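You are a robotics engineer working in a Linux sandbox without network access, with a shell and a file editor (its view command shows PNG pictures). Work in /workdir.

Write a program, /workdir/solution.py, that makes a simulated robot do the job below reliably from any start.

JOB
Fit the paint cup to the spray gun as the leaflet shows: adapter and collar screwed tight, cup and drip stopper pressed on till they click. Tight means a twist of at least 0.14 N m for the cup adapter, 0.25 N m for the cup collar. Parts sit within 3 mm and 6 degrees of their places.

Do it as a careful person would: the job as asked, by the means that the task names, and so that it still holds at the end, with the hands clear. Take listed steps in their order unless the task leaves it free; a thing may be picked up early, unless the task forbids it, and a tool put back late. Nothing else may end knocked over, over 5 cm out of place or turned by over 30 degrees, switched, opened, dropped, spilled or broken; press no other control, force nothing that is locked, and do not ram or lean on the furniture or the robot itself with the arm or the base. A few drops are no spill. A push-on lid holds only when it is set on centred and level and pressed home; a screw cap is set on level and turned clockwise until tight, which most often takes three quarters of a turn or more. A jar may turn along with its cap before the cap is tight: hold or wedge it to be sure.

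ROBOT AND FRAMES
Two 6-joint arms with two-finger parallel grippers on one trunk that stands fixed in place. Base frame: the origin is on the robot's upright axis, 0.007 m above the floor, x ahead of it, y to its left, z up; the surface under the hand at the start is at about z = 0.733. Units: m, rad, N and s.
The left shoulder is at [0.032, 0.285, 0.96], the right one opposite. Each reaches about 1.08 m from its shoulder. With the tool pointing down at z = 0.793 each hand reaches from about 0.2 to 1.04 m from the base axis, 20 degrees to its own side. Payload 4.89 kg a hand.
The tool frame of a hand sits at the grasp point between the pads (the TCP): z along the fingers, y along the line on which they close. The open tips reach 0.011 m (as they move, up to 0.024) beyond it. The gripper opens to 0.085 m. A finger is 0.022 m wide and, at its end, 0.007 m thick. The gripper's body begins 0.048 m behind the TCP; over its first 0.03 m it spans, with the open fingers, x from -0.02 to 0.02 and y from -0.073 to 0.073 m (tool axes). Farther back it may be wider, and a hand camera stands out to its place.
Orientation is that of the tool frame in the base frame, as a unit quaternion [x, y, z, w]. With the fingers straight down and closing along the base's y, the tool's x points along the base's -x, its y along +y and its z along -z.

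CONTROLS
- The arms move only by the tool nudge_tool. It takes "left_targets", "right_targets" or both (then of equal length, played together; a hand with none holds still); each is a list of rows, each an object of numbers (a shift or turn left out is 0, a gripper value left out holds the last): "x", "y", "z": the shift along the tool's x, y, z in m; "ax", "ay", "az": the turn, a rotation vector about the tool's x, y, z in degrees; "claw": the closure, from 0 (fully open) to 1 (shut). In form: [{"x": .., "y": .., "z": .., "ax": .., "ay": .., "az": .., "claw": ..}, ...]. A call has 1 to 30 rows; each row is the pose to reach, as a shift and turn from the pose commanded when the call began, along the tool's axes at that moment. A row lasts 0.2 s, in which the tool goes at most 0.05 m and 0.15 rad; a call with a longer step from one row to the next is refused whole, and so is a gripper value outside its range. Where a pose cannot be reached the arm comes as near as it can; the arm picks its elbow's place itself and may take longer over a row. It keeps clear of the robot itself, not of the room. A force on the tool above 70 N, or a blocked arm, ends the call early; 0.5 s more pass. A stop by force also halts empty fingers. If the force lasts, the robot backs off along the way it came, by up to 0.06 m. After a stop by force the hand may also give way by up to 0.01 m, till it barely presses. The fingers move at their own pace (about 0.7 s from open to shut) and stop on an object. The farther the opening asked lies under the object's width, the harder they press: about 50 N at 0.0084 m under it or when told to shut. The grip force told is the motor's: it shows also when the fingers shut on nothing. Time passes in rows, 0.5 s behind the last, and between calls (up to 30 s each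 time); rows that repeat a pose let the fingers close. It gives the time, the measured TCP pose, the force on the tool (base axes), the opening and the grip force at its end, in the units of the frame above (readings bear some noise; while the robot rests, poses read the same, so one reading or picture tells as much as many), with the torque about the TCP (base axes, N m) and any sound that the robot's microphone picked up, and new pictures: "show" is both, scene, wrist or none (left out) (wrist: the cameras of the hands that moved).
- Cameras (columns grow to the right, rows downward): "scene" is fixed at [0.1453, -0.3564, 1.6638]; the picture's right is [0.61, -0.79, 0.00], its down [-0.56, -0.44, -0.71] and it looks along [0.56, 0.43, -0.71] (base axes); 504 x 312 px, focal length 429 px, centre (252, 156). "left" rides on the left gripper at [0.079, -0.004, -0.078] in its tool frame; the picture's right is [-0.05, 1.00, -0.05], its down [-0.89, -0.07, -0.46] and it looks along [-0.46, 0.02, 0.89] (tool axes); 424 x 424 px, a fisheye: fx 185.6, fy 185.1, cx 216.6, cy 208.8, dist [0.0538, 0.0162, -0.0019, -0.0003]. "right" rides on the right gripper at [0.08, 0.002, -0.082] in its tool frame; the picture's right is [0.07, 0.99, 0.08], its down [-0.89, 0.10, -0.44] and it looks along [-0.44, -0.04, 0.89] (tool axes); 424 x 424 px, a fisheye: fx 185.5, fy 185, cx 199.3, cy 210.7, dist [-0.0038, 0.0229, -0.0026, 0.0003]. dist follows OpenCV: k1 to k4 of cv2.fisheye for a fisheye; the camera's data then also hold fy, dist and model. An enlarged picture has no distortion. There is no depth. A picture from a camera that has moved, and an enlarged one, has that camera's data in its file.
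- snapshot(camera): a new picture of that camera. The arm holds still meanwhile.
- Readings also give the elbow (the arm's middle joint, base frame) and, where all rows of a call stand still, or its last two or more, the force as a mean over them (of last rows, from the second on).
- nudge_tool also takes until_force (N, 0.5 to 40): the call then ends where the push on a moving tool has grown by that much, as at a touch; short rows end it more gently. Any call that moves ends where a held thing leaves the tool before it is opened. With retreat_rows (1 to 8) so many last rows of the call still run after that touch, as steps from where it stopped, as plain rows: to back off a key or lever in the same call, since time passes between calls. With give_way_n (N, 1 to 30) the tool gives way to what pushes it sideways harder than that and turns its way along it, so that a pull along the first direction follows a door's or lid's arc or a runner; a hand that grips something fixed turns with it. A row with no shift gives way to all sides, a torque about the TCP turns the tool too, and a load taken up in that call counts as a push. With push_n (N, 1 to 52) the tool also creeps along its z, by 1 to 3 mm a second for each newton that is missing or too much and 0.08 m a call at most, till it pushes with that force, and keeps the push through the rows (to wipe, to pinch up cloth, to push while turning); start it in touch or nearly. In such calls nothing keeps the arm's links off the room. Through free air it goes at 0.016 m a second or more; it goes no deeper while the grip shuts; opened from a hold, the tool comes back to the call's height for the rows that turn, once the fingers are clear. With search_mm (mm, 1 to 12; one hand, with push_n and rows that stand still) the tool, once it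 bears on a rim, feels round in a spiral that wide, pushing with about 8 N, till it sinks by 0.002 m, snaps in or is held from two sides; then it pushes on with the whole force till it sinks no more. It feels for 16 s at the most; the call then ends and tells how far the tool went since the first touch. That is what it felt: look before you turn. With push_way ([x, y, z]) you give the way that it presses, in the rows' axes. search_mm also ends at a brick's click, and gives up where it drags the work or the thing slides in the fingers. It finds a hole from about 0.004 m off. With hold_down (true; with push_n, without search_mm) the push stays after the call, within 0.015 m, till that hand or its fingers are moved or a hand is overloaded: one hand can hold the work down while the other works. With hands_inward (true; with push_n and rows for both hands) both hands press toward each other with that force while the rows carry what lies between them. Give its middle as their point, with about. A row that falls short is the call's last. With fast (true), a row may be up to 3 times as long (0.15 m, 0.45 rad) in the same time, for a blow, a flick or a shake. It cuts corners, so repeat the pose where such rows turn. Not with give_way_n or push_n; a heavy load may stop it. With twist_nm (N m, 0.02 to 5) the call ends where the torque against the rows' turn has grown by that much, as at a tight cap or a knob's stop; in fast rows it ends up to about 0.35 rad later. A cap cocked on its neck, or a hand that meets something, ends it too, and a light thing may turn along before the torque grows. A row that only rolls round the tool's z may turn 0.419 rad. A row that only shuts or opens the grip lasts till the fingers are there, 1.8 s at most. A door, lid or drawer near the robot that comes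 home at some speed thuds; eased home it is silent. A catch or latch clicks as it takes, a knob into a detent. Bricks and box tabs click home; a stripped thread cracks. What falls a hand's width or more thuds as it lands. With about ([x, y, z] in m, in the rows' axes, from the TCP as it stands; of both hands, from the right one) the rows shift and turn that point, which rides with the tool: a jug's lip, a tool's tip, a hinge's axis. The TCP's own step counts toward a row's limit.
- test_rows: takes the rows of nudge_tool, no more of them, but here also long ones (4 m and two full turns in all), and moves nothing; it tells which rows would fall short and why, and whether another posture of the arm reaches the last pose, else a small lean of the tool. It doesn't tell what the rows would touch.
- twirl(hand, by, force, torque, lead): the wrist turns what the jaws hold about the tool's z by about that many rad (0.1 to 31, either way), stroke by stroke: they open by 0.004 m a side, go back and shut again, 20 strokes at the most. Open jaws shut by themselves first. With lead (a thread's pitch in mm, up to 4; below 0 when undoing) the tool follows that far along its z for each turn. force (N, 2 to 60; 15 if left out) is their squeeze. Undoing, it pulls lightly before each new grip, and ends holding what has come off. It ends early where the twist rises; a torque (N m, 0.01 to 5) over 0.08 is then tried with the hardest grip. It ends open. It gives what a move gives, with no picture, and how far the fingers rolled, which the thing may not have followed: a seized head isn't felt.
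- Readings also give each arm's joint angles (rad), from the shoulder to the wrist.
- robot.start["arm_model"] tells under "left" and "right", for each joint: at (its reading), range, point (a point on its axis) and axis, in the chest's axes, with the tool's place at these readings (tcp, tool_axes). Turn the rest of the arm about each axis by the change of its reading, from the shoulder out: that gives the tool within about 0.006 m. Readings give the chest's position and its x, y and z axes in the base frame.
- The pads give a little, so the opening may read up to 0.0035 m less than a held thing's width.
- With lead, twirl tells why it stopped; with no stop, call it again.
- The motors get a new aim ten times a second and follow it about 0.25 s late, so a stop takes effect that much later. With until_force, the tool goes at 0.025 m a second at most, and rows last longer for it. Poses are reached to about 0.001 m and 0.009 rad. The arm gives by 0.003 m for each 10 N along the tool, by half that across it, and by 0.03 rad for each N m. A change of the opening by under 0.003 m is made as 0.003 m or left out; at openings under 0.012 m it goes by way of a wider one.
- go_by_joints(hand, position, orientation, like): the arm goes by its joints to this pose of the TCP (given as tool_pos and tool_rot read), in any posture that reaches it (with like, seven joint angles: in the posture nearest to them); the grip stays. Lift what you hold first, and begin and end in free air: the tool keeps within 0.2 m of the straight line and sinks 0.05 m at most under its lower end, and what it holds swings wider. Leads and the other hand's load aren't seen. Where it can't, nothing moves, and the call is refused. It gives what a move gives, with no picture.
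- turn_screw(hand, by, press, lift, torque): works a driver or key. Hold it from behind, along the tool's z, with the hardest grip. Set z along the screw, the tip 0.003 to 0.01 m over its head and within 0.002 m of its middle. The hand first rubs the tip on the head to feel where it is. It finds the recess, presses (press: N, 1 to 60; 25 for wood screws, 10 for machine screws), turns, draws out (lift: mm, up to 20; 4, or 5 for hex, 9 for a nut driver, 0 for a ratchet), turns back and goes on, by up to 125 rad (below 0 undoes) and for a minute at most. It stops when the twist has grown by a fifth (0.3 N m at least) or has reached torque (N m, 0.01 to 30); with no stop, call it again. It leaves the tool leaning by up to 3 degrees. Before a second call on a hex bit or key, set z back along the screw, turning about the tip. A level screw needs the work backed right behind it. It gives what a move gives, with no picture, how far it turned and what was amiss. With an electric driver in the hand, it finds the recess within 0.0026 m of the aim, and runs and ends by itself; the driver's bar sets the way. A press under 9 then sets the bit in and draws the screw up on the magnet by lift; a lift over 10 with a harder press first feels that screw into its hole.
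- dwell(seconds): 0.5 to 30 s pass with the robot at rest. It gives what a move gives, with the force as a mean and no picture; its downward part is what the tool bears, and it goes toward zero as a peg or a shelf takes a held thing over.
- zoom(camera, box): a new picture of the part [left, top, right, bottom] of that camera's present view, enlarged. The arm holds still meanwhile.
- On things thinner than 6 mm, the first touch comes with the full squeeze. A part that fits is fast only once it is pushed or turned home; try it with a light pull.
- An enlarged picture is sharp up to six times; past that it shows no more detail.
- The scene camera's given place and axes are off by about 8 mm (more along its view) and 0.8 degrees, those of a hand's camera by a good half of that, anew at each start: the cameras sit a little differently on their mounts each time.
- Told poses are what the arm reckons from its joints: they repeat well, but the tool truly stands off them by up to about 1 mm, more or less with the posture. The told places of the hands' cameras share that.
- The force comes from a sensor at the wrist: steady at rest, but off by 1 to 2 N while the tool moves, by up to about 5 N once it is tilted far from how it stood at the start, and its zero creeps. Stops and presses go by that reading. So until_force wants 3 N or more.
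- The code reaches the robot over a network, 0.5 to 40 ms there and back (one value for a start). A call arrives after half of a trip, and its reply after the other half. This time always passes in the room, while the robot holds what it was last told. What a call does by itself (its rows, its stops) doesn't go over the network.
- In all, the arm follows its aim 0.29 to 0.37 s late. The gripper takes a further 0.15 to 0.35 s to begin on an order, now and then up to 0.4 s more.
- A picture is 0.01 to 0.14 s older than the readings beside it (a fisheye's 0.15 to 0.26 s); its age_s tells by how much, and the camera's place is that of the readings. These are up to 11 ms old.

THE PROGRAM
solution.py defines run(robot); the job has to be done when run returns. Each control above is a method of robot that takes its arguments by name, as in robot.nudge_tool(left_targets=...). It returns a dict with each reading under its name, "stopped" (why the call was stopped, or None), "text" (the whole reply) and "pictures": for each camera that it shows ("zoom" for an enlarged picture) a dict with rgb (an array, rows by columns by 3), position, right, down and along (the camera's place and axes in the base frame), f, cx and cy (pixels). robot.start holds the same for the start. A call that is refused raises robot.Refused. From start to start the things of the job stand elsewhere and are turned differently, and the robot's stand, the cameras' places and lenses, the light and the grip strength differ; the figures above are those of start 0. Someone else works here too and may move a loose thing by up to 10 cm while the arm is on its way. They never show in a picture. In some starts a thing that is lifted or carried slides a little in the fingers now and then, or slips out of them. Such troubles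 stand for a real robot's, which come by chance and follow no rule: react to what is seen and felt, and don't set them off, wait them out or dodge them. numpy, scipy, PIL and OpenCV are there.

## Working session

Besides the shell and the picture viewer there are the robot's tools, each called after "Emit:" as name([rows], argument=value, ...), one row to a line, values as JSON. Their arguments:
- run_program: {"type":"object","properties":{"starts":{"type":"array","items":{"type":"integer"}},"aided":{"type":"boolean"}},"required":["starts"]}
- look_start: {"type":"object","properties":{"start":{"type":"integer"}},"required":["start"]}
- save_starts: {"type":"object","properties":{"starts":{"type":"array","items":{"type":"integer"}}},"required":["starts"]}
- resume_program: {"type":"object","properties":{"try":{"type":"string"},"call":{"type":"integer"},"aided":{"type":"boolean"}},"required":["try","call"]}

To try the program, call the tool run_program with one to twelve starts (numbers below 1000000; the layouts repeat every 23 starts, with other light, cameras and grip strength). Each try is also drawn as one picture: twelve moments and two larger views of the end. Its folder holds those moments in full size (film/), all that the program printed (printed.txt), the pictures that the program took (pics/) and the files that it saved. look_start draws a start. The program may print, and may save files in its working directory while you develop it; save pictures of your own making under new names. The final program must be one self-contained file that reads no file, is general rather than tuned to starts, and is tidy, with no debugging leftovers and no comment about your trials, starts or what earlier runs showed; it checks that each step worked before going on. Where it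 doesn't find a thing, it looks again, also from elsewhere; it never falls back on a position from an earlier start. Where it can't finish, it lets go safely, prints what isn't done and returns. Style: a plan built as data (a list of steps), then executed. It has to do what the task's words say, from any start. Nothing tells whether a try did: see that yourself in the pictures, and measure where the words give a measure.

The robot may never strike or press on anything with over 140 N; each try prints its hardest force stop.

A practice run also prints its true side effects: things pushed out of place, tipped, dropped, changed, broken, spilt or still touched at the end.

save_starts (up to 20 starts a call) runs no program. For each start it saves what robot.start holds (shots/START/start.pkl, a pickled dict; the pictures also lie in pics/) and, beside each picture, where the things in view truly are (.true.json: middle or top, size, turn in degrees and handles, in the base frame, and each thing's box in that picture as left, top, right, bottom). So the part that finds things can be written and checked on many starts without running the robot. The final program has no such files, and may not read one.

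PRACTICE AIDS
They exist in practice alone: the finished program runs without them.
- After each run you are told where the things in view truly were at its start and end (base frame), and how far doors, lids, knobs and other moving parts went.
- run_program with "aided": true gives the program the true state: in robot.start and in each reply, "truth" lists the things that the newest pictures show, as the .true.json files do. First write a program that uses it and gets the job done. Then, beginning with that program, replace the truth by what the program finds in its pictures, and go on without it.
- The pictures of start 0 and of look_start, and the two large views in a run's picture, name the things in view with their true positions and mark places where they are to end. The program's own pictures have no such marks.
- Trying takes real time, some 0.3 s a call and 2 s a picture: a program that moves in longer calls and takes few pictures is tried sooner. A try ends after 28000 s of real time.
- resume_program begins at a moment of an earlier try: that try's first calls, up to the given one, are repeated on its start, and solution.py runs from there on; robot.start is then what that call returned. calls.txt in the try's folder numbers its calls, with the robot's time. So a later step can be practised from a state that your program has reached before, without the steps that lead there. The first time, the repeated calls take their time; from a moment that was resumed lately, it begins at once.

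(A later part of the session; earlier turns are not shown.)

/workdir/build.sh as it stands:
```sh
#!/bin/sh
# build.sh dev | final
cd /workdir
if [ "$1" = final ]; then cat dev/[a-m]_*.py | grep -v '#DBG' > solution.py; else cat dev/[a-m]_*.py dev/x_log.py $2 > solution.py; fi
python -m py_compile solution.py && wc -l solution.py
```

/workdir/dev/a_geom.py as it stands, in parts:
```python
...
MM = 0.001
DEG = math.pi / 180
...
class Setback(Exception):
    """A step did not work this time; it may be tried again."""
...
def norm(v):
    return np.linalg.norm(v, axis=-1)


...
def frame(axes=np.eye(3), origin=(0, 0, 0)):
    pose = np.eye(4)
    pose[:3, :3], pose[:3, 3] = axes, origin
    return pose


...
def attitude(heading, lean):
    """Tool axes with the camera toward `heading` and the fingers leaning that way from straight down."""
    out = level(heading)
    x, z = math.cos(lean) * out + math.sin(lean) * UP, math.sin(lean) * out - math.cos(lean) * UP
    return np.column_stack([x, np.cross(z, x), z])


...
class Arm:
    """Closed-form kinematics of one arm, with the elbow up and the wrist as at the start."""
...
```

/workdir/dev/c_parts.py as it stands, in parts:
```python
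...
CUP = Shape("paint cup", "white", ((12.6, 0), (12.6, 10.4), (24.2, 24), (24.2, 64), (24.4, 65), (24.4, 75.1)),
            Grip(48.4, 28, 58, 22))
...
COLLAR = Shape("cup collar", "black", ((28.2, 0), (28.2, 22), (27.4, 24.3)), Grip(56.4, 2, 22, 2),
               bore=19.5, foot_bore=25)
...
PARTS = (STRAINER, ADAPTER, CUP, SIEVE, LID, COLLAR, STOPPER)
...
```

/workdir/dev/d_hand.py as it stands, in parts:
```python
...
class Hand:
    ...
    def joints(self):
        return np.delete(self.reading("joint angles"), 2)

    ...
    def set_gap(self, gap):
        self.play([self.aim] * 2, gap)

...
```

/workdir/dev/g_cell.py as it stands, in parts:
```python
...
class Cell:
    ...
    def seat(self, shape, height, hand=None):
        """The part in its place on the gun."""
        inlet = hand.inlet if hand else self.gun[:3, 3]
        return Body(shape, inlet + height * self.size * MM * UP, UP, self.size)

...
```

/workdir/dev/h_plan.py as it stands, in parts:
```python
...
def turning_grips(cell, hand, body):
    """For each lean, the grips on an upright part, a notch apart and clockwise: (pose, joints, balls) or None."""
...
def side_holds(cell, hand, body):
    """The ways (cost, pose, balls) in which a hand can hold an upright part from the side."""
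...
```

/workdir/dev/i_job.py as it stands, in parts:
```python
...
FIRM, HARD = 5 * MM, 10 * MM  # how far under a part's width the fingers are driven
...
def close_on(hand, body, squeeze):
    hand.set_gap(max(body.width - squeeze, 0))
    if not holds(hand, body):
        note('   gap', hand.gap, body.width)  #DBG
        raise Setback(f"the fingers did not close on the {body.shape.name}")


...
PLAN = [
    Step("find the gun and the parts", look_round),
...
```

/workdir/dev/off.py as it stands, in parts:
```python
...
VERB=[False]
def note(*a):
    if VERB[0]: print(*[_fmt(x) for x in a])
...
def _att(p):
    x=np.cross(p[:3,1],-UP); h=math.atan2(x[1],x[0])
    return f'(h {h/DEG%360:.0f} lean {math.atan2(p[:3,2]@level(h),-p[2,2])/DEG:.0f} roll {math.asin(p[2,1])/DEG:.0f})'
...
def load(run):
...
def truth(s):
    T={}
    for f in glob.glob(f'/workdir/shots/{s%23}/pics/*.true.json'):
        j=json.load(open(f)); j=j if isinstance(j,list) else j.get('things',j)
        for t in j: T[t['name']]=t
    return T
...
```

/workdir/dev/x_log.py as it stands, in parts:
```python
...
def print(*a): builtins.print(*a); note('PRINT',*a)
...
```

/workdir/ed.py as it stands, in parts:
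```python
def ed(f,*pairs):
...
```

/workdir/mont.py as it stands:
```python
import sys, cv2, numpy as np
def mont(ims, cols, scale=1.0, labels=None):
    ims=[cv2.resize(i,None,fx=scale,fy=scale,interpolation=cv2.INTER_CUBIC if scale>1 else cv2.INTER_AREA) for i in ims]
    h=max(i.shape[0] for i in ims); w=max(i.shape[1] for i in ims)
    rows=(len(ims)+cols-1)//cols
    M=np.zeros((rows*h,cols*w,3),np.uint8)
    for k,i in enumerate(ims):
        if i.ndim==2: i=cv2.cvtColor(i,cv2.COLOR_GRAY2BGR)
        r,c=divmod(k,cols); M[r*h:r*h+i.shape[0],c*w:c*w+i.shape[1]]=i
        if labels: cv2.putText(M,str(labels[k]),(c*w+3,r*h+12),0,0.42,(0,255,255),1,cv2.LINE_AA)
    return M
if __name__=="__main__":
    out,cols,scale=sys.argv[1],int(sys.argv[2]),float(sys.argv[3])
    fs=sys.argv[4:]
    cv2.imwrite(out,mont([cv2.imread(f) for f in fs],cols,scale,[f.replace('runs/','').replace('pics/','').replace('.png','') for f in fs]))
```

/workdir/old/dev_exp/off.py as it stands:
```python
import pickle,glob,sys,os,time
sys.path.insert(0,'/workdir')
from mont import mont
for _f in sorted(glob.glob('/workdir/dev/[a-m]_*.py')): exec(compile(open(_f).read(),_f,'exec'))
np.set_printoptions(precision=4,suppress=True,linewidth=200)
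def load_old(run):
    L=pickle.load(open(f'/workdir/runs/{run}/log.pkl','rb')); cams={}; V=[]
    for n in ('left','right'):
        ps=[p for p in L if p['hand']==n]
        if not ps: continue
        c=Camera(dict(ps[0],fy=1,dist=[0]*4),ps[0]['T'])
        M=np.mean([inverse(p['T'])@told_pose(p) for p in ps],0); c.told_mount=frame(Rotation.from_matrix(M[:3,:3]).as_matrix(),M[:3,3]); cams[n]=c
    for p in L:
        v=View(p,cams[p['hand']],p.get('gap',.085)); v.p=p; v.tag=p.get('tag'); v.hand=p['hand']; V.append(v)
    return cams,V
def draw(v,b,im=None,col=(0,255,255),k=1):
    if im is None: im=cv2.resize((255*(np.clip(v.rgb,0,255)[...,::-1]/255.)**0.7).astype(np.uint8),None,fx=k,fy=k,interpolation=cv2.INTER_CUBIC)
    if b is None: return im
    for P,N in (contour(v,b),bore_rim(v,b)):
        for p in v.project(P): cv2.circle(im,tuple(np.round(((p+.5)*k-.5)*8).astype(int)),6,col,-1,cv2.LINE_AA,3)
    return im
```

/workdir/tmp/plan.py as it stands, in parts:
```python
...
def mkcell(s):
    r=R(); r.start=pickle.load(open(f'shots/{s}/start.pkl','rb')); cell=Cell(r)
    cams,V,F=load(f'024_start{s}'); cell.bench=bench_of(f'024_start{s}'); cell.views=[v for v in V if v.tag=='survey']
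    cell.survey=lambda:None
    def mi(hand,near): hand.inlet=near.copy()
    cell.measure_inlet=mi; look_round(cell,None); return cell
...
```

```bash
cd /workdir && cat dev/h_plan.py dev/i_job.py
```

```text
# ---------------------------------------------------------------- choosing grasps

LEEWAY = 12 * MM  # how much wider than a part the fingers open
LEANS = np.outer([1, -1], [0, 15, 25, 35, 45, 55, 65, 75, 90, 105, 120, 135]).ravel()[1:] * DEG
SPINS = np.arange(0, 360, 15) * DEG


def cheapest(options):
    """The option with the least cost, which comes first in each."""
    return min(options, key=lambda option: option[0])


def grasp(body, azimuth, lean, bench, foot_free=True):
    """The tool pose that takes a part with the fingers leaning from its axis, and the length (mm) that the pads hold."""
    grip, sin, cos = body.shape.grip, math.sin(lean), math.cos(lean)
    place = axis_frame(body.foot, body.axis) @ frame(rotation(azimuth * UP))
    axes = place[:3, :3] @ attitude(0, lean)
    out, up = np.mgrid[-14:14.1:1, -10:body.shape.height:0.5]  # places for the middle of the finger tips
    band = np.linspace(grip.low, grip.high, 10)[:, None, None] * body.size - up
    inside = np.minimum(11 - abs(band * sin - out * cos), band * cos + out * sin)
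    held = np.sqrt(np.clip(inside / 8, 0, 1)).mean(0) * (grip.high - grip.low)
    corner = 11 * abs(axes[2, 0]) + ((body.width + LEEWAY) / 2 / MM + 7) * abs(axes[2, 1])
    allowed = (((up - 11 * abs(sin) + 18 * min(cos, 0) >= grip.floor * body.size) | (not foot_free))
               & ((body.foot[2] - bench) / MM + out * place[2, 0] + up * place[2, 2] - corner >= 0.8)
               & (max(body.shape.height * body.size * cos, 0) - up * cos + out * sin <= 33))
    best = np.unravel_index(np.argmax(allowed * (held - 0.01 * abs(out))), out.shape)
    tips = apply(place, np.array([out[best], 0, up[best]]) * MM)
    return frame(axes, tips - axes[:, 2] * tip_reach(body.width)), held[best] * allowed[best]


def bringing(load, target, spin):
    """The tool pose that brings a held part to the target, spun about the part's axis."""
    return axis_frame(target.foot, target.axis) @ frame(rotation(spin * UP)) @ inverse(axis_frame(load.foot, load.axis))


def best_pick(cell, space, body, lean, foot_free):
    options = [(math.inf, None)]
    for azimuth in SPINS:
        axes = axis_frame(body.foot, body.axis)[:3, :3] @ attitude(azimuth, lean)
        if axes[2, 2] > -0.2 or abs(axes[2, 1]) > 0.55:
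            continue
        pose, held = grasp(body, azimuth, lean, cell.bench, foot_free)
        if held > 2:
            cost = (4 / held) ** 2 + (axes[2, 1] / 0.25) ** 2 + angle(axes[:, 2], -UP) ** 2
            options.append((cost + space.strain(pose, body.width + LEEWAY) + cell.whim(), pose))
    return cheapest(options)


def best_place(cell, space, load, target):
    poses = [bringing(load, target, spin) for spin in SPINS]
    return cheapest((space.strain(pose, load.width + LEEWAY) + cell.whim(), pose) for pose in poses)


def resting_places(cell, shape):
    """Ways to lay a part down on a free spot, each with a cost for taking it up again."""
    spot = cell.free_spot(shape)
    bearing = cell.nearer(cell.gun[:3, 3]).arm.bearing(spot)
    stances = [(0, 0, 0), (2, 90, 180), (2.5, 90, 150), (2.5, 90, 210), (3, 90, 90), (3, 90, 270), (5, 90, 0), (9, 180, 0)]
    return [(cost, shape.resting(spot, tilt, bearing + heading * DEG, cell.size))
            for cost, tilt, heading in stances if tilt in shape.tilts]


def plan_carry(cell, body, seat):
    """A hand, its pick pose, its place pose and the part's place there: the seat, or else a better one on the bench."""
    spaces = [cell.space(hand, body.shape, alone=True) for hand in cell.hands]
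    best = (math.inf,)
    for detour, targets in ((0, [(0, seat)]), (8, resting_places(cell, body.shape))):
        if best[0] < detour:
            break
        picks = [(*best_pick(cell, space, body, lean, not detour), space) for space in spaces for lean in LEANS]
        for (extra, target), (cost, pick, space) in itertools.product(targets, sorted(picks, key=lambda pick: pick[0])):
            if detour + extra + cost < best[0]:
                more, place = best_place(cell, space, body.moved(inverse(pick)), target)
                best = cheapest([best, (detour + extra + cost + more, space.hand, pick, place, target)])
    if math.isinf(best[0]):
        raise Setback(f"there is no way to take the {body.shape.name}")
    note('carry', best[0], best[1].name, 'pick', _att(best[2]), 'place', _att(best[3]), 'seat' if best[4] is seat else best[4], body.moved(inverse(best[2])))  #DBG
    return best[1:]


def plan_press(cell, body, gap):
    """A hand, and the pose in which the lowest edge of its finger tips lies across the middle of the part's top."""
    options = []
    for hand in cell.hands:
        space = cell.space(hand, body.shape, alone=True)
        for heading, lean in itertools.product(SPINS, np.array([-80, -65, -50, 50, 65, 80]) * DEG):
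            axes = attitude(heading, lean)
            pose = frame(axes, body.top - axes @ [-math.copysign(9.5 * MM, lean), 0, tip_reach(gap)])
            cost = 3 * math.cos(lean) ** 2 + norm((pose - hand.pose)[:3, 3]) + 0.1 * norm(turn_between(hand.pose, pose))
            options.append((cost + space.strain(pose, gap) + cell.whim(), hand, pose))
    cost, hand, pose = cheapest(options)
    if math.isinf(cost):
        raise Setback(f"there is no way to press the {body.shape.name}")
    note('press', cost, hand.name, _att(pose))  #DBG
    return hand, pose


NOTCH = 6 * DEG  # the turn in each row of a screwing stroke


def turning_grips(cell, hand, body):
    """For each lean, the grips on an upright part, a notch apart and clockwise: (pose, joints, balls) or None."""
    space, gap = cell.space(hand, body.shape, alone=True), body.width + LEEWAY
    for lean in np.array([-45, -35, -25, -15, 0, 20, 35, 50]) * DEG:
        first, grips = grasp(body, 0, lean, cell.bench)[0], []
        for turn in np.arange(0, 2 * math.pi - 1e-6, NOTCH):
            pose = turned(first, -turn * UP, body.foot)
            q = hand.arm.joints(pose)
            fine = q is not None and hand.arm.slack(q) > 0.05 and space.clearance(q, gap) > SNUG
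            grips.append((pose, q, hand.balls(q, gap)) if fine else None)
        yield lean, grips


def best_stroke(lean, grips, balls=None):
    """The cost and the poses of the longest stroke through such grips that keeps clear of the balls."""
    grips = [grip if grip and (balls is None or apart(grip[2], balls) > 0) else None for grip in grips]
    longest, stroke = [], []
    for grip in grips * 2:
        if not grip or (stroke and abs(grip[1] - stroke[-1][1]).max() > 0.3):
            stroke = []
        stroke = stroke + [grip] if grip else stroke
        longest = max(longest, stroke, key=len)
    spare = max(len(longest) - 30, 0) // 2
    poses = [grip[0] for grip in longest[spare:spare + 30]]
    return (30 / len(poses) + lean ** 2 if len(poses) > 6 else math.inf), poses


def side_holds(cell, hand, body):
    """The ways (cost, pose, balls) in which a hand can hold an upright part from the side."""
    space, gap = cell.space(hand, body.shape, alone=True), body.width + 2 * LEEWAY
    for heading, lean in itertools.product(hand.arm.bearing(body.foot) + SPINS, np.array([-85, -69, 69, 85]) * DEG):
        axes = attitude(heading, lean)
        for depth in (8, 5, 3, 1, -1):  # of the finger tips past the part's axis, in mm
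            pose = frame(axes, body.at(body.shape.grip.low + 6) - axes[:, 2] * (tip_reach(body.width) - depth * MM))
            if math.isfinite(cost := space.strain(pose, gap, -0.06 * axes[:, 2])):
                yield cost + 8 - depth, pose, hand.balls(hand.arm.joints(pose), body.width)
                break


def plan_screwing(cell, body, steadied):
    """The hand that turns a part, the poses of its stroke, and the pose in which the other holds the steadied part."""
    options = [(math.inf,)]
    for hand in cell.hands:
        holds = list(side_holds(cell, cell.other(hand), steadied)) if steadied else [(0, None, None)]
        for (lean, grips), (more, hold, balls) in itertools.product(turning_grips(cell, hand, body), holds):
            cost, stroke = best_stroke(lean, grips, balls)
            options.append((cost + more / 3 + norm(body.top - hand.arm.base) + cell.whim(), hand, stroke, hold))
    best = cheapest(options)
    if math.isinf(best[0]):
        raise Setback(f"there is no way to turn the {body.shape.name}")
    note('screwing', best[0], best[1].name, _att(best[2][0]), len(best[2]), best[3] is not None and _att(best[3]))  #DBG
    return best[1:]


# ---------------------------------------------------------------- handling the parts

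FIRM, HARD = 5 * MM, 10 * MM  # how far under a part's width the fingers are driven


def open_round(hand, body):
    hand.set_gap(body.width + LEEWAY)


def holds(hand, body):
    return -4 * MM < hand.gap - body.width < 2 * MM


def close_on(hand, body, squeeze):
    hand.set_gap(max(body.width - squeeze, 0))
    if not holds(hand, body):
        note('   gap', hand.gap, body.width)  #DBG
        raise Setback(f"the fingers did not close on the {body.shape.name}")


def refit(hand, body, free):
    """Look at a body again from where the hand is. Gives it as seen, and the share of its edges that agree."""
    view = hand.look(body.middle, body.extent + 0.012)
    return fit(body, [view], free, np.array([2.5, 1.5, 1, 0.6]) * MM, body.middle)


def still_there(hand, body):
    seen, support = refit(hand, body, freedoms(2 * MM * ALONG_BENCH, [0.05 * UP], 0.01))
    note('  there', support, (seen.middle - body.middle) / MM, truth_of(hand, seen))  #DBG
    if support < 0.3 or norm(seen.middle - body.middle) > 4 * MM:
        raise Setback(f"the {body.shape.name} is no longer where it was")
    return Body(body.shape, seen.foot, seen.axis, body.size)


def pick_up(cell, hand, body, pose):
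    cell.travel(hand, shifted(pose, HOVER), body.width + LEEWAY)
    seen = still_there(hand, body)
    pose = shifted(pose, (seen.middle - body.middle) * [1, 1, 0])
    if hand.feel(pose):
        note('  touched', (hand.pose - pose)[:3, 3] / MM)  #DBG
        if hand.pose[2, 3] > pose[2, 3] + 2 * MM:
            raise Setback(f"the fingers met something over the {body.shape.name}")
        hand.move(shifted(hand.aim, (tip_reach(body.width) - tip_reach(hand.gap) + MM) * UP))
    load = still_there(hand, seen).moved(inverse(hand.pose))
    close_on(hand, body, HARD)
    hand.load = Body(body.shape, load.foot * [1, 0, 1], unit(load.axis * [1, 0, 1]), body.size)  # the pads centre it
    del cell.loose[body.shape]
    hand.move(shifted(hand.aim, HOVER), 0.012)
    check_grip(cell, hand)


def check_grip(cell, hand):
    if not holds(hand, hand.load):
        lost, hand.load = hand.load.moved(hand.pose), None
        cell.loose[lost.shape] = lost.shape.resting(np.r_[lost.middle[:2], cell.bench], 90, 0, cell.size)
        raise Setback(f"the {lost.shape.name} has slipped out of the fingers")


def look_at_load(cell, hand):
    """See how the part lies in the fingers now."""
    check_grip(cell, hand)
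    x, y, z = hand.pose[:3, :3].T
    held = hand.load.moved(hand.pose)
    seen, support = refit(hand, held, freedoms([MM * x, 0.3 * MM * y, MM * z], [0.05 * y], 0.02))
    note('  load', support, (seen.foot - held.foot) / MM, angle(seen.axis, held.axis) / DEG, seen.size / held.size, 'prior', truth_of(hand, held), 'seen', truth_of(hand, seen))  #DBG
    if support > 0.4 and max(norm(seen.foot - held.foot), norm(seen.top - held.top)) > 1.5 * MM:
        hand.load = Body(held.shape, seen.foot, seen.axis, held.size).moved(inverse(hand.pose))


def aligned(pose, load, target):
    """The pose, changed by as little as puts the held part on the target."""
    held = load.moved(pose)
    turn = unit(np.cross(held.axis, target.axis)) * angle(held.axis, target.axis)
    return shifted(turned(pose, turn, held.foot), target.foot - held.foot)


def let_go(hand):
    """Open the fingers and lift them off the part. Gives the part as it was left."""
    hand.ease_off()
    body, hand.load = hand.load.moved(hand.pose), None
    open_round(hand, body)
    hand.move(shifted(hand.aim, HOVER), 0.012)
    return body


def put_down(cell, hand, pose, place):
    cell.travel(hand, shifted(pose, HOVER))
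    look_at_load(cell, hand)
    pose = aligned(pose, hand.load, place)
    hand.move(shifted(pose, HOVER / 2))
    hand.feel(shifted(pose, -6 * MM * UP))
    let_go(hand)
    cell.loose[place.shape] = place


def lower_onto(cell, hand, pose, seat):
    """Lower the held part into its seat, feeling round for the way in wherever it lands on a rim."""
    cell.travel(hand, shifted(pose, HOVER))
    cell.clicked = False
    for _ in range(2):
        look_at_load(cell, hand)
        pose = aligned(pose, hand.load, seat)
        hand.move(shifted(pose, HOVER / 2))
        touched = hand.feel(shifted(pose, -8 * MM * UP), step=0.003)
        note('  touch', touched, (hand.load.moved(hand.pose).foot - seat.foot) / MM)  #DBG
        for searches in range(5 if touched else 0):
            if searches:
                hand.search()
            cell.clicked |= hand.heard("snap", "click")
            check_grip(cell, hand)
            note('  at', (hand.load.moved(hand.pose).foot - seat.foot) / MM, 'proud', (hand.load.moved(hand.pose).foot - seat.foot)[2] / MM)  #DBG
            if (hand.load.moved(hand.pose).foot - seat.foot)[2] < (2.5 if searches else 1.5) * MM:
                return
        hand.move(shifted(pose, HOVER / 2), 0.01)
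    raise Setback(f"the {seat.shape.name} does not go into its seat")


def check_seat(cell, hand, seat):
    seen, support = refit(hand, seat, freedoms([*(0.5 * MM * ALONG_BENCH), 3 * MM * UP], 0.03 * ALONG_BENCH, 0.01))
    note('  seat', support, (seen.middle - seat.middle) / MM, angle(seen.axis, UP) / DEG, truth_of(hand, seat))  #DBG
    cell.fitted[seat.shape] = seat


def run_down(hand, body, stroke, limit):
    """Turn a part clockwise, stroke by stroke, until it resists. Gives the angle turned."""
    total, press = 0.0, -2.5 * MM * UP
    while total < 7 * 2 * math.pi:
        close_on(hand, body, FIRM)
        hand.play([shifted(stroke[0], press)])
        stopped = hand.play([shifted(pose, press) for pose in stroke[1:]], twist_nm=limit)
        turn = norm(turn_between(stroke[0], hand.pose))
        total += turn
        note('  stroke', stopped, total / DEG, hand.reading("torque")[2], hand.force, (hand.pose - stroke[0])[2, 3] / MM)  #DBG
        open_round(hand, body)
        hand.play(stroke[:round(turn / NOTCH) + 1:2][::-1] + stroke[:1], fast=True)
        if stopped:
            return total
    raise Setback(f"the {body.shape.name} does not get tight")


def tighten(hand, body, stroke, twist):
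    """Turn on in small steps until the twist is measured. Tells whether it was."""
    zero = hand.twist(body.foot, 2)
    close_on(hand, body, HARD)
    felt = 0.0
    for turn in np.arange(2.5, 36, 2.5) * DEG:
        hand.play([turned(stroke[0], -turn * UP, body.foot)])
        if (felt := hand.twist(body.foot) - zero) >= twist:
            break
    open_round(hand, body)
    note('  tighten', felt, turn / DEG, 'zero after', hand.twist(body.foot, 2) - zero)  #DBG
    hand.move(stroke[0])
    return felt >= twist


# ---------------------------------------------------------------- the steps

def look_round(cell, _):
    cell.survey()
    gun = find_gun(cell.views, cell.grid(0.005), cell.size)
    if gun is None:
        raise Setback("the gun is not to be found")
    views = [view for view in cell.views if sample(view.unhidden, [view.project(gun[:3, 3] + 0.03 * np.r_[ALONG_BENCH, -ALONG_BENCH])]).all()]
    gun[:3, 3] = find_inlet(views, gun[:3, 3], cell.size)[0].top
    cell.gun, cell.size = gun, np.clip((gun[2, 3] - cell.bench) / (GUN_HEIGHT * MM), 0.85, 1.15)
    cell.gun_points = gun_points(gun, cell.bench, cell.size)
    cell.map_bench()
    for hand in cell.hands[::-1]:
        cell.measure_inlet(hand, gun[:3, 3])
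    gun[:3, 3] = cell.nearer(gun[:3, 3]).inlet
    cell.size = (gun[2, 3] - cell.bench) / (GUN_HEIGHT * MM)
    cell.gun_points = gun_points(gun, cell.bench, cell.size)
    note('size', cell.size, 'bench', cell.bench)  #DBG


def set_on(cell, step):
    seat = cell.seat(step.part, step.height)
    for _ in range(4):
        body = cell.locate(step.part)
        hand, pick, place, target = plan_carry(cell, body, seat)
        pick_up(cell, hand, body, pick)
        if target is seat:
            seat = cell.seat(step.part, step.height, hand)
            lower_onto(cell, hand, place, seat)
            let_go(hand)
            return check_seat(cell, hand, seat)
        put_down(cell, hand, place, target)
    raise Setback(f"no grasp brings the {step.part.name} to the gun")


def press_home(cell, step):
    if cell.clicked:
        return
    body = cell.seat(step.part, step.height)
    gap = max(2 * step.part.outline[-1][0] * cell.size - 8.5, 2) * MM
    hand, pose = plan_press(cell, body, gap)
    seat = cell.seat(step.part, step.height, hand)
    pose = shifted(pose, seat.foot - body.foot)
    cell.travel(hand, shifted(pose, HOVER / 2), gap)
    zero = hand.force
    if not hand.feel(shifted(pose, -6 * MM * UP), step=0.003):
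        raise Setback(f"the {step.part.name} is not under the fingers")
    note('  touch', (hand.pose - pose)[:3, 3] / MM)  #DBG
    cell.clicked = hand.heard("snap", "click") or hand.bear_down(52, zero)
    hand.move(shifted(pose, HOVER / 2), 0.006)
    cell.face(hand, seat.middle, 180, -20, 0.2)
    if not cell.clicked:
        raise Setback(f"the {step.part.name} did not click")
    check_seat(cell, hand, seat)


def screw_tight(cell, step):
    body = cell.seat(step.part, step.height + 3)  # half way down its thread
    steadied = cell.fitted.get(step.steadied)
    hand, stroke, hold = plan_screwing(cell, body, steadied)
    stroke = [shifted(pose, hand.inlet - cell.gun[:3, 3]) for pose in stroke]
    seat, helper = cell.seat(step.part, step.height, hand), cell.other(hand)
    if steadied:
        cell.travel(helper, hold @ frame(origin=-0.06 * UP), steadied.width + 2 * LEEWAY)
        if helper.feel(hold, 8):
            raise Setback(f"the fingers met something beside the {step.steadied.name}")
        close_on(helper, steadied, HARD)
    else:
        cell.park(helper)
    cell.space(hand).travel(shifted(stroke[0], HOVER * 0.7), body.width + LEEWAY)
    if hand.feel(stroke[0]):
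        raise Setback(f"the fingers met something over the {step.part.name}")
    tight = False
    for _ in range(8):
        run_down(hand, seat, stroke, 0.9 * step.twist)
        if tight := tighten(hand, seat, stroke, 1.3 * step.twist + 0.035):
            break
    hand.move(shifted(stroke[0], HOVER * 0.7), 0.012)
    if steadied:
        helper.set_gap(steadied.width + 2 * LEEWAY)
        helper.move(hold @ frame(origin=-0.06 * UP))
    if not tight:
        raise Setback(f"the {step.part.name} does not get tight")
    check_seat(cell, hand, seat)


@dataclass(frozen=True)
class Step:
    text: str
    act: object
    part: Shape = None
    height: float = 0.0  # of the part's foot over the inlet's top once the step is done, in mm at nominal size
    twist: float = 0.0  # N m
    steadied: Shape = None  # the part that the other hand keeps from turning


PLAN = [
    Step("find the gun and the parts", look_round),
    Step("put the strainer into the inlet", set_on, STRAINER, -10.3),
    Step("set the adapter on the inlet", set_on, ADAPTER, -6.3),
    Step("screw the adapter tight", screw_tight, ADAPTER, -11.0, twist=0.14),
    Step("set the cup on the adapter", set_on, CUP, 5.8),
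    Step("press the cup on till it clicks", press_home, CUP, 5.0),
    Step("put the sieve into the cup", set_on, SIEVE, 66.0),
    Step("put the lid on", set_on, LID, 81.8),
    Step("set the collar on the cup", set_on, COLLAR, 75.9),
    Step("screw the collar tight", screw_tight, COLLAR, 69.3, twist=0.25, steadied=CUP),
    Step("set the drip stopper into the lid", set_on, STOPPER, 105.8),
    Step("press the drip stopper in till it clicks", press_home, STOPPER, 104.2),
]
TRIES = 7


def recover(cell, hand):
    """After a setback, lay down what the hand holds, or open it, and draw it back."""
    if hand.load and holds(hand, hand.load):
        hand.move(shifted(hand.aim, HOVER / 2), 0.01)
        space = cell.space(hand, alone=True)
        options = [(*best_place(cell, space, hand.load, place), extra, place)
                   for extra, place in resting_places(cell, hand.load.shape)]
        _, pose, _, place = min(options, key=lambda option: option[0] + option[2])
        put_down(cell, hand, pose, place)
    elif cell.space(hand).clearance(hand.joints, hand.gap) < 0.02 or hand.pose[2, 3] < cell.bench + 0.08:
        hand.load = None
        hand.set_gap(hand.gap + LEEWAY)
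        hand.move(shifted(hand.aim, HOVER if hand.aim[2, 2] < -0.5 else -0.06 * hand.aim[:3, 2]), 0.012)


def run(robot):
    cell = Cell(robot)

    def works(act, subject):
        try:
            act(cell, subject)
        except (Setback, robot.Refused) as trouble:
            print(f"Setback: {trouble}")
            return False
        return True

    pending = list(PLAN)
    while pending and cell.setbacks < TRIES:
        note('STEP', pending[0].text)  #DBG
        if works(pending[0].act, pending[0]):
            pending, cell.setbacks = pending[1:], 0
        else:
            cell.setbacks += 1
            for hand in cell.hands:
                works(recover, hand)
    for hand in cell.hands:
        works(Cell.park, hand)
    print("Not done: " + "; ".join(step.text for step in pending) if pending else "Done: the cup is fitted.")
```

```bash
cd /workdir && cat dev/x_log.py tmp/plan.py ed.py vw.py dev/off.py
```

```text
# ---------------------------------------------------------------- development only
import pickle, builtins, sys, time, traceback
np.set_printoptions(precision=4,suppress=True,linewidth=200)
_out=open('log.txt','w'); _pics=open('views.pkl','wb'); _T=[0,0,0]
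def _fmt(a):
    if isinstance(a,Body): return f'<{a.shape.name.split()[1]} {(a.foot*1000).round(1)} ax {a.axis.round(3)} x{a.size:.3f}>'
    if isinstance(a,(float,np.floating)): return f'{a:.4g}'
    if isinstance(a,(list,tuple)): return '['+', '.join(_fmt(x) for x in a)+']'
    return str(a)
def note(*a): builtins.print(f'{_T[0]:6.1f} c{_T[2]} v{_T[1]-1}',*[_fmt(x) for x in a],file=_out,flush=True)
def print(*a): builtins.print(*a); note('PRINT',*a)
def note_reply(h):
    _T[0]=h.reply['time']
    for l in h.reply['text'].split('\n'):
        if not l.startswith(('time','left_','right_','chest')) and 'asked' not in l and 'joints allow' not in l: note('  !',l[:230])
def keep(**d): pickle.dump(d,_pics); _pics.flush()
def _plain(b): return None if b is None else (b.shape.name,b.foot,b.axis,b.size)
_view_init=View.__init__
def _logged(self,picture,camera,gap,distance):
    _view_init(self,picture,camera,gap,distance); f=sys._getframe(1); h=f.f_locals.get('self')
    tag=[x.name for x in traceback.extract_stack()[:-2] if not x.name.startswith('<')][-1]
    self.number=_T[1]; _T[1]+=1
    keep(kind='view',picture=dict(picture),hand=h.name,gap=gap,tag=tag,point=f.f_locals.get('point'),camera=dict(camera.__dict__),load=_plain(h.load),time=_T[0],truth=dict(_TRUE))
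View.__init__=_logged
_fit=fit
def fit(body,views,*a,**k):
    r=_fit(body,views,*a,**k); keep(kind='fit',views=[v.number for v in views],before=_plain(body),after=_plain(r[0]),support=r[1]); return r
_TRUE={}
def truth_of(_,b):
    t=_TRUE.get(b.shape.name)
    return '' if t is None else f"(true {((np.array(t['centre'])-b.middle)*1000).round(1)} tilt {t['tilt']}/{angle(b.axis,UP)/DEG:.0f})"
def _att(p):
    x=np.cross(p[:3,1],-UP); h=math.atan2(x[1],x[0])
    return f'(h {h/DEG%360:.0f} lean {math.atan2(p[:3,2]@level(h),-p[2,2])/DEG:.0f} roll {math.asin(p[2,1])/DEG:.0f})'
class _Counted:
    def __init__(s,r): s.r=r; s.start=r.start; s.Refused=r.Refused
    def __getattr__(s,n):
        def call(**k):
            r=getattr(s.r,n)(**k); _T[2]+=1
            if n=='zoom': _TRUE.clear(); _TRUE.update({t['name']:t for t in r.get('truth') or []})
            return r
        return call
_run=run
def run(robot):
    t=time.process_time()
    try: _run(_Counted(robot))
    finally: note('cpu',time.process_time()-t)
exec(open('dev/off.py').read())
class R: pass
def mkcell(s):
    r=R(); r.start=pickle.load(open(f'shots/{s}/start.pkl','rb')); cell=Cell(r)
    cams,V,F=load(f'024_start{s}'); cell.bench=bench_of(f'024_start{s}'); cell.views=[v for v in V if v.tag=='survey']
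    cell.survey=lambda:None
    def mi(hand,near): hand.inlet=near.copy()
    cell.measure_inlet=mi; look_round(cell,None); return cell
if __name__=='__main__':
  for s in map(int,sys.argv[1:]):
    VERB[0]=False; cell=mkcell(s); VERB[0]=True; print('==',s,cell.gun[:3,3],cell.size)
    for st in PLAN[1:]:
        t=time.time(); print(st.part.name.split()[1][:5],end=' ')
        try:
            if st.act is set_on: plan_carry(cell,cell.loose[st.part],cell.seat(st.part,st.height))
            elif st.act is press_home: plan_press(cell,cell.seat(st.part,st.height),0.04 if st.part is CUP else .002)
            else: plan_screwing(cell,cell.seat(st.part,st.height+3),cell.fitted.get(st.steadied))
        except Setback as e: print('FAIL',e)
        if time.time()-t>3: print('    slow',round(time.time()-t))
        cell.loose.pop(st.part,None); cell.fitted[st.part]=cell.seat(st.part,st.height)
def ed(f,*pairs):
    f='/workdir/dev/'+f; s=open(f).read()
    for a,b in zip(pairs[::2],pairs[1::2]):
        if isinstance(a,tuple):
            i=s.index(a[0]); j=s.index(a[1],i) if a[1] else len(s); s=s[:i]+b+s[j:]
        else:
            assert s.count(a)==1,(f,s.count(a),a); s=s.replace(a,b)
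    open(f,'w').write(s)
# vw.py run:n,n,n run:n ... [cols] [scale] -> tmp/a.png with the last fit drawn on each view
exec(open('/workdir/dev/off.py').read())
ims=[];lab=[]; opt=[a for a in sys.argv[1:] if ':' not in a]
for a in sys.argv[1:]:
    if ':' not in a: continue
    run,ns=a.split(':'); cams,V,F=load(run)
    for n in ns.split(','):
        raw=n.endswith('r'); n=int(n.rstrip('r')); v=V[n]; fs=[f for f in F if n in f['views']]; im=draw(v,None)
        if fs and not raw:
            f=max(fs,key=lambda f:f['support']); draw(v,unplain(f['after']),im)
        ims.append(im); lab.append(f'{run} {n} {v.tag} '+(f"{f['support']:.2f}" if fs and not raw else ''))
cv2.imwrite('/workdir/tmp/a.png',mont(ims,int(opt[0]) if opt else 4,float(opt[1]) if len(opt)>1 else 0.9,lab))
import pickle,glob,sys,os,time,json
sys.path.insert(0,'/workdir')
from mont import mont
VERB=[False]
def note(*a):
    if VERB[0]: print(*[_fmt(x) for x in a])
def note_reply(h): pass
def truth_of(*a): return ''
def _att(p):
    x=np.cross(p[:3,1],-UP); h=math.atan2(x[1],x[0])
    return f'(h {h/DEG%360:.0f} lean {math.atan2(p[:3,2]@level(h),-p[2,2])/DEG:.0f} roll {math.asin(p[2,1])/DEG:.0f})'
for _f in sorted(glob.glob('/workdir/dev/[a-m]_*.py')): exec(compile(open(_f).read(),_f,'exec'))
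np.set_printoptions(precision=4,suppress=True,linewidth=200)
def _fmt(a):
    if isinstance(a,Body): return f'<{a.shape.name.split()[1]} {(a.foot*1000).round(1)} ax {a.axis.round(3)} x{a.size:.3f}>'
    if isinstance(a,(float,np.floating)): return f'{a:.4g}'
    if isinstance(a,(list,tuple)): return '['+', '.join(_fmt(x) for x in a)+']'
    return str(a)
SH={s.name:s for s in PARTS+(INLET,)}
def unplain(b): return None if b is None else Body(SH[b[0]],*b[1:])
def load(run):
    f=open(f'/workdir/runs/{run}/views.pkl','rb'); V=[]; F=[]; cams={}
    while True:
        try: d=pickle.load(f)
        except Exception: break
        if d['kind']=='view':
            c=cams.setdefault(d['hand'],Camera.__new__(Camera)); c.__dict__.update(d['camera'])
            v=View(d['picture'],c,d['gap'],norm(d['point']-d['picture']['position'])); v.tag=d['tag']; v.hand=d['hand']; v.point=d['point']; v.load=unplain(d['load']); v.number=len(V); v.time=d['time']; v.truth=d.get('truth'); V.append(v)
        else: F.append(d)
    for h,c in cams.items():
        if getattr(c,'bench_colour',None) is None: c.bench_colour=np.median([v.rgb for v in V if v.hand==h][:12:2],axis=(0,1,2))
    return cams,V,F
def truth(s):
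    T={}
    for f in glob.glob(f'/workdir/shots/{s%23}/pics/*.true.json'):
        j=json.load(open(f)); j=j if isinstance(j,list) else j.get('things',j)
        for t in j: T[t['name']]=t
    return T
def draw(v,b,im=None,col=(0,255,255),k=1):
    if im is None: im=cv2.resize((255*(np.clip(v.rgb,0,255)[...,::-1]/255.)**0.7).astype(np.uint8),None,fx=k,fy=k,interpolation=cv2.INTER_CUBIC)
    if b is None: return im
    for P,N in (contour(v,b),bore_rim(v,b)):
        for p in v.project(P): cv2.circle(im,tuple(np.round(np.clip((p+.5)*k-.5,-9999,9999)*8).astype(int)),6,col,-1,cv2.LINE_AA,3)
    return im
def true_bodies(s,z):
    T=truth(s); B={}; k=SIZES.get(s%23,1)
    for sh in PARTS:
        if sh.name not in T: continue
        t=T[sh.name]; c=np.array(t['centre'])
        if t['tilt']<45: B[sh]=Body(sh,np.r_[c[:2],z],UP,k)
        else:
            ax=level(t['yaw']*DEG); B[sh]=Body(sh,np.r_[c[:2],z+sh.radius*k*MM]-ax*sh.height*k*MM/2,ax,k)
    return B
SIZES={s:max(truth(s)['paint cup']['size'])/.0751 for s in range(19) if 'paint cup' in truth(s)}
def bench_of(run): return np.mean([float(l.split(' z ')[1].split()[0]) for l in open(f'/workdir/runs/{run}/log.txt') if ' cal ' in l][1::2])
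```

```bash
cd /workdir && ./build.sh dev && nproc && (python tmp/plan.py 3 10 2>&1 | cut -c1-220)
```

```text
1708 solution.py
2
== 3 [ 0.8691 -0.1824  0.862 ] 1.0138812848643002
strai carry 0.3338 right pick (h 165 lean 0 roll 0) place (h 255 lean 0 roll 0) seat <strainer [ 0.   0.  38.2] ax [ 0.  0. -1.] x1.014>
adapt carry 2.475 left pick (h 135 lean -35 roll 0) place (h 105 lean -35 roll 0) seat <adapter [10.9 -0.  25.4] ax [-0.574  0.    -0.819] x1.014>
adapt screwing 2.68 right (h 306 lean -15 roll 0) 17 False
cup carry 0.2433 right pick (h 140 lean 15 roll -0) place (h 180 lean -75 roll 0) seat <cup [40.5 -0.  22.3] ax [-0.966  0.    -0.259] x1.014>
cup press 0.5736 right (h 180 lean -80 roll 0)
sieve carry 2.791 left pick (h 315 lean 35 roll 0) place (h 300 lean 35 roll 0) seat <sieve [-18.6   0.   33.4] ax [ 0.574  0.    -0.819] x1.014>
lid carry 1.077 right pick (h 180 lean 0 roll 0) place (h 180 lean 0 roll 0) seat <lid [ 0.   0.  33.6] ax [ 0.  0. -1.] x1.014>
colla carry 0.4396 right pick (h 150 lean 0 roll 0) place (h 180 lean 0 roll 0) seat <collar [ 0.   0.  21.7] ax [ 0.  0. -1.] x1.014>
colla screwing 1.874 right (h 276 lean 0 roll 0) 30 (h 143 lean -85 roll 0)
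stopp carry 18.04 left pick (h 165 lean -45 roll 0) place (h 150 lean -45 roll 0) <stopper [690.  -74.1 749.8] ax [ 0.  0. -1.] x1.014> <stopper [-1.8 -0.  11.1] ax [0.707 0.    0.707] x1.014>
stopp press 0.7519 right (h 195 lean -80 roll 0)
== 10 [ 0.8946 -0.3122  0.879 ] 1.0896255331695417
strai carry 0.5611 right pick (h 120 lean -15 roll 0) place (h 255 lean -15 roll 0) seat <strainer [ 9.5 -0.  40.3] ax [-0.259  0.    -0.966] x1.090>
adapt carry 0.9971 right pick (h 300 lean 25 roll 0) place (h 90 lean 25 roll 0) seat <adapter [-9.8  0.  25.8] ax [ 0.423  0.    -0.906] x1.090>
adapt screwing 2.579 right (h 306 lean -15 roll 0) 18 False
cup carry 0.2944 right pick (h 80 lean 15 roll -0) place (h 180 lean -75 roll 0) seat <cup [40.   0.  21.5] ax [-0.966  0.    -0.259] x1.090>
cup press 0.617 right (h 180 lean -80 roll 0)
sieve carry 1.03 right pick (h 165 lean 0 roll 0) place (h 180 lean 0 roll 0) seat <sieve [ 0.   0.  36.1] ax [ 0.  0. -1.] x1.090>
lid carry 1.061 right pick (h 165 lean 0 roll 0) place (h 180 lean 0 roll 0) seat <lid [ 0.  -0.  34.2] ax [ 0.  0. -1.] x1.090>
colla carry 11.15 right pick (h 195 lean -45 roll -0) place (h 199 lean 46 roll -15) <collar [ 732.5 -193.7  768.5] ax [-0.948 -0.319  0.   ] x1.090> <collar [-6.7  0.   0.1] ax [0.707 0.    0.707] x1.090>
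colla FAIL there is no way to turn the cup collar
stopp carry 1.135 right pick (h 360 lean 0 roll -0) place (h 165 lean -90 roll 0) seat <stopper [18.5  0.  17.2] ax [-1.  0. -0.] x1.090>
stopp press 0.7721 right (h 180 lean -80 roll 0)
```

```bash
cd /workdir && cat > tmp/p10.py <<'E'
exec(open('tmp/plan.py').read().split("if __name__")[0])
cell=mkcell(10); VERB[0]=True
for st in PLAN[1:8]:
    cell.loose.pop(st.part,None); cell.fitted[st.part]=cell.seat(st.part,st.height)
print(cell.loose[COLLAR].foot,cell.loose[COLLAR].axis, cell.gun[:3,3], cell.bench)
d=norm((cell.clutter-cell.gun[:3,3])[:,:2]); print('clutter near',d.min(),cell.clutter[np.argmin(d)], cell.clutter[d<0.2][:,2].max())
cell.fitted[COLLAR]=cell.seat(COLLAR,75.9)
body=cell.seat(COLLAR,72.3)
for hand in cell.hands:
    holds=list(side_holds(cell,hand,cell.fitted[CUP])); print(hand.name,'holds',[(round(h[0],1),_att(h[1])) for h in holds])
    for lean,grips in turning_grips(cell,hand,body):
        print(hand.name,round(lean/DEG),''.join('x' if g else '.' for g in grips))
    print(hand.arm.base, norm(body.foot-hand.arm.base))
E
python tmp/p10.py
```

```text
[ 0.7884 -0.4555  0.7643] [ 0.  0. -1.] [ 0.8946 -0.3122  0.879 ] 0.7378
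clutter near 0.1354476594724443 [ 1.03   -0.3079  0.7928] 1.0078
left holds []
left -45 ............................................................
left -35 ............................................................
left -25 ............................................................
left -15 ............................................................
left 0 ............................................................
left 20 ............................................................
left 35 ............................................................
left 50 ............................................................
[0.06   0.42   0.9599] 1.11030316201637
right holds [(np.float64(0.7), '(h 22 lean 69 roll 0)'), (np.float64(0.3), '(h 37 lean 69 roll 0)'), (np.float64(0.7), '(h 52 lean 69 roll 0)'), (np.float64(3.0), '(h 82 lean 69 roll 0)'), (np.float64(0.1), '(h 142 lean -69 roll 0)'), (np.float64(0.1), '(h 157 lean -69 roll 0)'), (np.float64(0.1), '(h 172 lean -69 roll 0)'), (np.float64(0.1), '(h 187 lean -69 roll 0)'), (np.float64(0.1), '(h 202 lean -85 roll 0)'), (np.float64(0.1), '(h 202 lean -69 roll 0)'), (np.float64(0.3), '(h 217 lean -85 roll 0)'), (np.float64(0.2), '(h 217 lean -69 roll -0)'), (np.float64(0.6), '(h 232 lean -69 roll 0)'), (np.float64(3.1), '(h 262 lean -69 roll 0)'), (np.float64(0.3), '(h 322 lean 69 roll 0)'), (np.float64(1.1), '(h 337 lean 69 roll 0)')]
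right -45 .............xxxxxxxxxxxxxxxxxxxxxxxxxxxxxxxxx..............
right -35 .............xxxxxxxxxxxxxxxxxxxxxxxxxxxxxxxxx..............
right -25 ............xxxxxxxxxxxxxxxxxxxxxxxxxxxxxxxxxxx.............
right -15 ..........xxxxxxxxxxxxxxxxxxxxxxxxxxxxxxxxxxxxxxxx..........
right 0 ..xxxxxxxxxxxxxxxxxxxxxxxxxxxxxxxxxxxxxxxxxxxxxxxxxxxxxxxxx.
right 20 ..xxxxxxxxxxxxxxxx.......................xxxxxxxxxxxxxxxxxx.
right 35 ...xxxxxxxxxxxxx...........................xxxxxxxxxxxxxxxx.
right 50 ...xxxxxxxxxxxx............................xxxxxxxxxxxxxxxx.
[ 0.06   -0.42    0.9599] 0.841552369923814
```

```bash
cd /workdir && cat > tmp/gp.py <<'E'
exec(open('dev/off.py').read())
for s in range(20):
    T=truth(s)
    if not T: continue
    st=pickle.load(open(f'shots/{s}/start.pkl','rb'))
    g=[t for n,t in T.items() if 'gun' in n]
    A=[Arm(st,n) for n in ('left','right')]
    print(s,[(t['name'],np.round(t.get('centre',t.get('top')),3).tolist(),t['yaw']) for t in g],[round(norm((np.array(g[0]['centre'])-a.base)[:2]),3) for a in A] if g else '')
a=A[0]; print(a.upper,a.fore,a.offset,a.link,a.tool,a.low,a.high)
E
python tmp/gp.py
```

```text
0 [] 
1 [] 
2 [] 
3 [] 
4 [] 
5 [] 
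6 [] 
7 [] 
8 [] 
9 [] 
10 [] 
11 [] 
12 [] 
13 [] 
14 [] 
15 [] 
16 [] 
17 [] 
18 [] 
0.42500469114662914 0.39199125474303587 -0.13399611999999997 0.09995363999999998 0.24207765999999997 [-2.9271 -1.6181  0.2    -1.1119  0.4    -3.0143] [2.9271 1.9148 2.8223 4.7248 2.7416 3.0143]
```

```bash
cd /workdir && python - <<'E'
exec(open('dev/off.py').read())
print(truth(0).keys())
for f in sorted(glob.glob('runs/02[45]_*/log.txt')):
    for l in open(f):
        if '   gun' in l: print(f,l.strip())
for s in range(19):
    T=truth(s); st=pickle.load(open(f'shots/{s}/start.pkl','rb'))
    print(s, np.round(np.mean([T[p.name]['centre'] for p in PARTS if p.name in T],axis=0),3), st['left_tool_pos'],st['right_tool_pos'])
E
```

```text
dict_keys(['inlet strainer', 'cup sieve', 'cup lid', 'cup adapter', 'paint cup', 'cup collar', 'drip stopper', 'cup holder'])
runs/025_start0/log.txt 68.6 c57 v35    gun 2.586 [0.8527 0.0389 0.8638] 96
runs/025_start3/log.txt 66.9 c57 v35    gun 2.455 [ 0.8687 -0.1844  0.8612] 76
runs/025_start6/log.txt 67.5 c56 v35    gun 2.394 [0.8545 0.1824 0.8665] 100
0 [ 0.726 -0.037  0.747] [0.5282, 0.1867, 1.0905] [0.6583, -0.3172, 1.0926]
1 [ 0.803 -0.269  0.758] [0.5395, 0.1519, 1.1142] [0.5218, -0.365, 1.083]
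2 [0.77  0.141 0.745] [0.5566, 0.413, 1.1198] [0.545, -0.1312, 1.1166]
3 [ 0.824 -0.113  0.745] [0.5488, 0.1152, 1.036] [0.652, -0.4035, 1.0702]
4 [ 0.765 -0.269  0.746] [0.5588, 0.0383, 1.0632] [0.6075, -0.4728, 1.1276]
5 [ 0.773 -0.076  0.763] [0.5367, 0.161, 1.1492] [0.4506, -0.3342, 1.1347]
6 [0.762 0.119 0.751] [0.5189, 0.3, 1.0648] [0.536, -0.164, 1.1512]
7 [ 0.793 -0.033  0.76 ] [0.4955, 0.2614, 1.0866] [0.5297, -0.1822, 1.1358]
8 [ 0.786 -0.028  0.753] [0.56, 0.3218, 1.068] [0.5039, -0.2456, 1.1539]
9 [0.763 0.057 0.748] [0.4898, 0.3404, 1.048] [0.6322, -0.1711, 1.0849]
10 [ 0.81  -0.271  0.753] [0.4735, 0.0331, 1.1325] [0.5573, -0.4689, 1.0594]
11 [ 0.759 -0.083  0.751] [0.5428, 0.1396, 1.1112] [0.6416, -0.291, 1.1038]
12 [ 0.798 -0.057  0.756] [0.5175, 0.2149, 1.0789] [0.5925, -0.2162, 1.1361]
13 [ 0.743 -0.192  0.747] [0.554, 0.0858, 1.0839] [0.7033, -0.3755, 1.0447]
14 [0.716 0.366 0.762] [0.4966, 0.5473, 1.1362] [0.4711, 0.0528, 1.0842]
15 [ 0.751 -0.009  0.75 ] [0.5805, 0.3102, 1.0661] [0.5306, -0.1801, 1.1303]
16 [0.718 0.13  0.762] [0.5634, 0.4084, 1.0584] [0.5508, -0.1047, 1.0729]
17 [0.816 0.031 0.755] [0.5052, 0.2427, 1.0952] [0.5411, -0.1479, 1.1394]
18 [0.71  0.26  0.761] [0.5415, 0.5235, 1.0828] [0.4731, 0.0358, 1.0964]
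```

```bash
cd /workdir && cat > tmp/p10b.py <<'E'
exec(open('dev/off.py').read())
st=pickle.load(open('shots/10/start.pkl','rb'))
for name in ('left','right'):
  a=Arm(st,name); print(a.offset)
  for low in (0.2,0.1):
    a.low[2]=low
    res=[]
    for h in range(0,360,3):
        for lean in list(range(-96,-50,3))+list(range(51,99,3)):
            ax=attitude(h*DEG,lean*DEG)
            ds=[d for d in np.arange(1.09,1.14,0.001) if a.joints(frame(ax,np.r_[a.base[:2]+[d,0],0.92]-ax[:,2]*0.020)) is not None]
            if ds: res.append((round(max(ds),3),h,lean))
    print(name,low,sorted(res)[::-1][:12])
E
python tmp/p10b.py | sed 's/np.float64//g'
```

```text
-0.13395934999999995
left 0.2 [((1.103), 180, -66), ((1.103), 180, -69), ((1.103), 177, -66), ((1.103), 177, -69), ((1.102), 354, 63), ((1.102), 183, -66), ((1.102), 183, -69), ((1.102), 180, -63), ((1.102), 180, -72), ((1.102), 177, -63), ((1.102), 177, -72), ((1.102), 174, -63)]
left 0.1 [((1.106), 180, -66), ((1.106), 180, -69), ((1.106), 177, -66), ((1.106), 177, -69), ((1.105), 354, 63), ((1.105), 183, -66), ((1.105), 183, -69), ((1.105), 180, -63), ((1.105), 180, -72), ((1.105), 177, -63), ((1.105), 177, -72), ((1.105), 174, -63)]
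0.13397336999999998
right 0.2 [((1.103), 183, -66), ((1.103), 183, -69), ((1.103), 180, -66), ((1.103), 180, -69), ((1.102), 186, -63), ((1.102), 186, -66), ((1.102), 186, -69), ((1.102), 183, -63), ((1.102), 183, -72), ((1.102), 180, -63), ((1.102), 180, -72), ((1.102), 177, -66)]
right 0.1 [((1.106), 183, -66), ((1.106), 183, -69), ((1.106), 180, -66), ((1.106), 180, -69), ((1.105), 186, -63), ((1.105), 186, -66), ((1.105), 186, -69), ((1.105), 183, -63), ((1.105), 183, -72), ((1.105), 180, -63), ((1.105), 180, -72), ((1.105), 177, -66)]
```

```bash
cd /workdir && python - <<'E'
from ed import ed
ed('h_plan.py','for depth in (8, 5, 3, 1, -1):  # of the finger tips past the part\'s axis, in mm','for depth in range(8, -17, -3):  # of the finger tips past the part\'s axis, in mm')
ed('i_job.py','''        close_on(helper, steadied, HARD)
''','''        helper.set_gap(steadied.width - 2 * HARD)  # at full stretch the tips stop short of the widest place
        note('  hold', helper.gap / MM, steadied.width / MM, helper.force)  #DBG
        if helper.gap < steadied.width - 1.6 * HARD:
            raise Setback(f"the fingers did not close on the {step.steadied.name}")
''')
E
./build.sh dev; python tmp/plan.py 10 1 4 14 | grep "colla\|==" | cut -c1-150
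```

```text
1711 solution.py
== 10 [ 0.8946 -0.3122  0.879 ] 1.0896255331695417
colla carry 11.15 right pick (h 195 lean -45 roll -0) place (h 199 lean 46 roll -15) <collar [ 732.5 -193.7  768.5] ax [-0.948 -0.319  0.   ] x1.090> 
colla screwing 8.19 right (h 270 lean 0 roll 0) 30 (h 139 lean -69 roll 0)
== 1 [ 0.8196 -0.2317  0.8777] 1.0356911708131673
colla carry 0.3602 right pick (h 165 lean 0 roll 0) place (h 180 lean 0 roll 0) seat <collar [ 0.  -0.  21.4] ax [ 0.  0. -1.] x1.036>
colla screwing 1.806 right (h 270 lean 0 roll 0) 30 (h 124 lean -85 roll 0)
== 4 [ 0.8037 -0.2429  0.864 ] 1.0188334548406905
colla carry 0.3586 right pick (h 165 lean 0 roll 0) place (h 180 lean 0 roll 0) seat <collar [ 0.  -0.  21.6] ax [ 0.  0. -1.] x1.019>
colla screwing 1.789 right (h 270 lean 0 roll 0) 30 (h 123 lean -85 roll 0)
== 14 [0.7941 0.2965 0.8827] 1.0476500617978721
colla carry 0.3539 left pick (h 180 lean 0 roll 0) place (h 180 lean 0 roll 0) seat <collar [ 0.  -0.  21.2] ax [ 0.  0. -1.] x1.048>
colla screwing 1.775 left (h 270 lean 0 roll 0) 30 (h 224 lean -85 roll 0)
```

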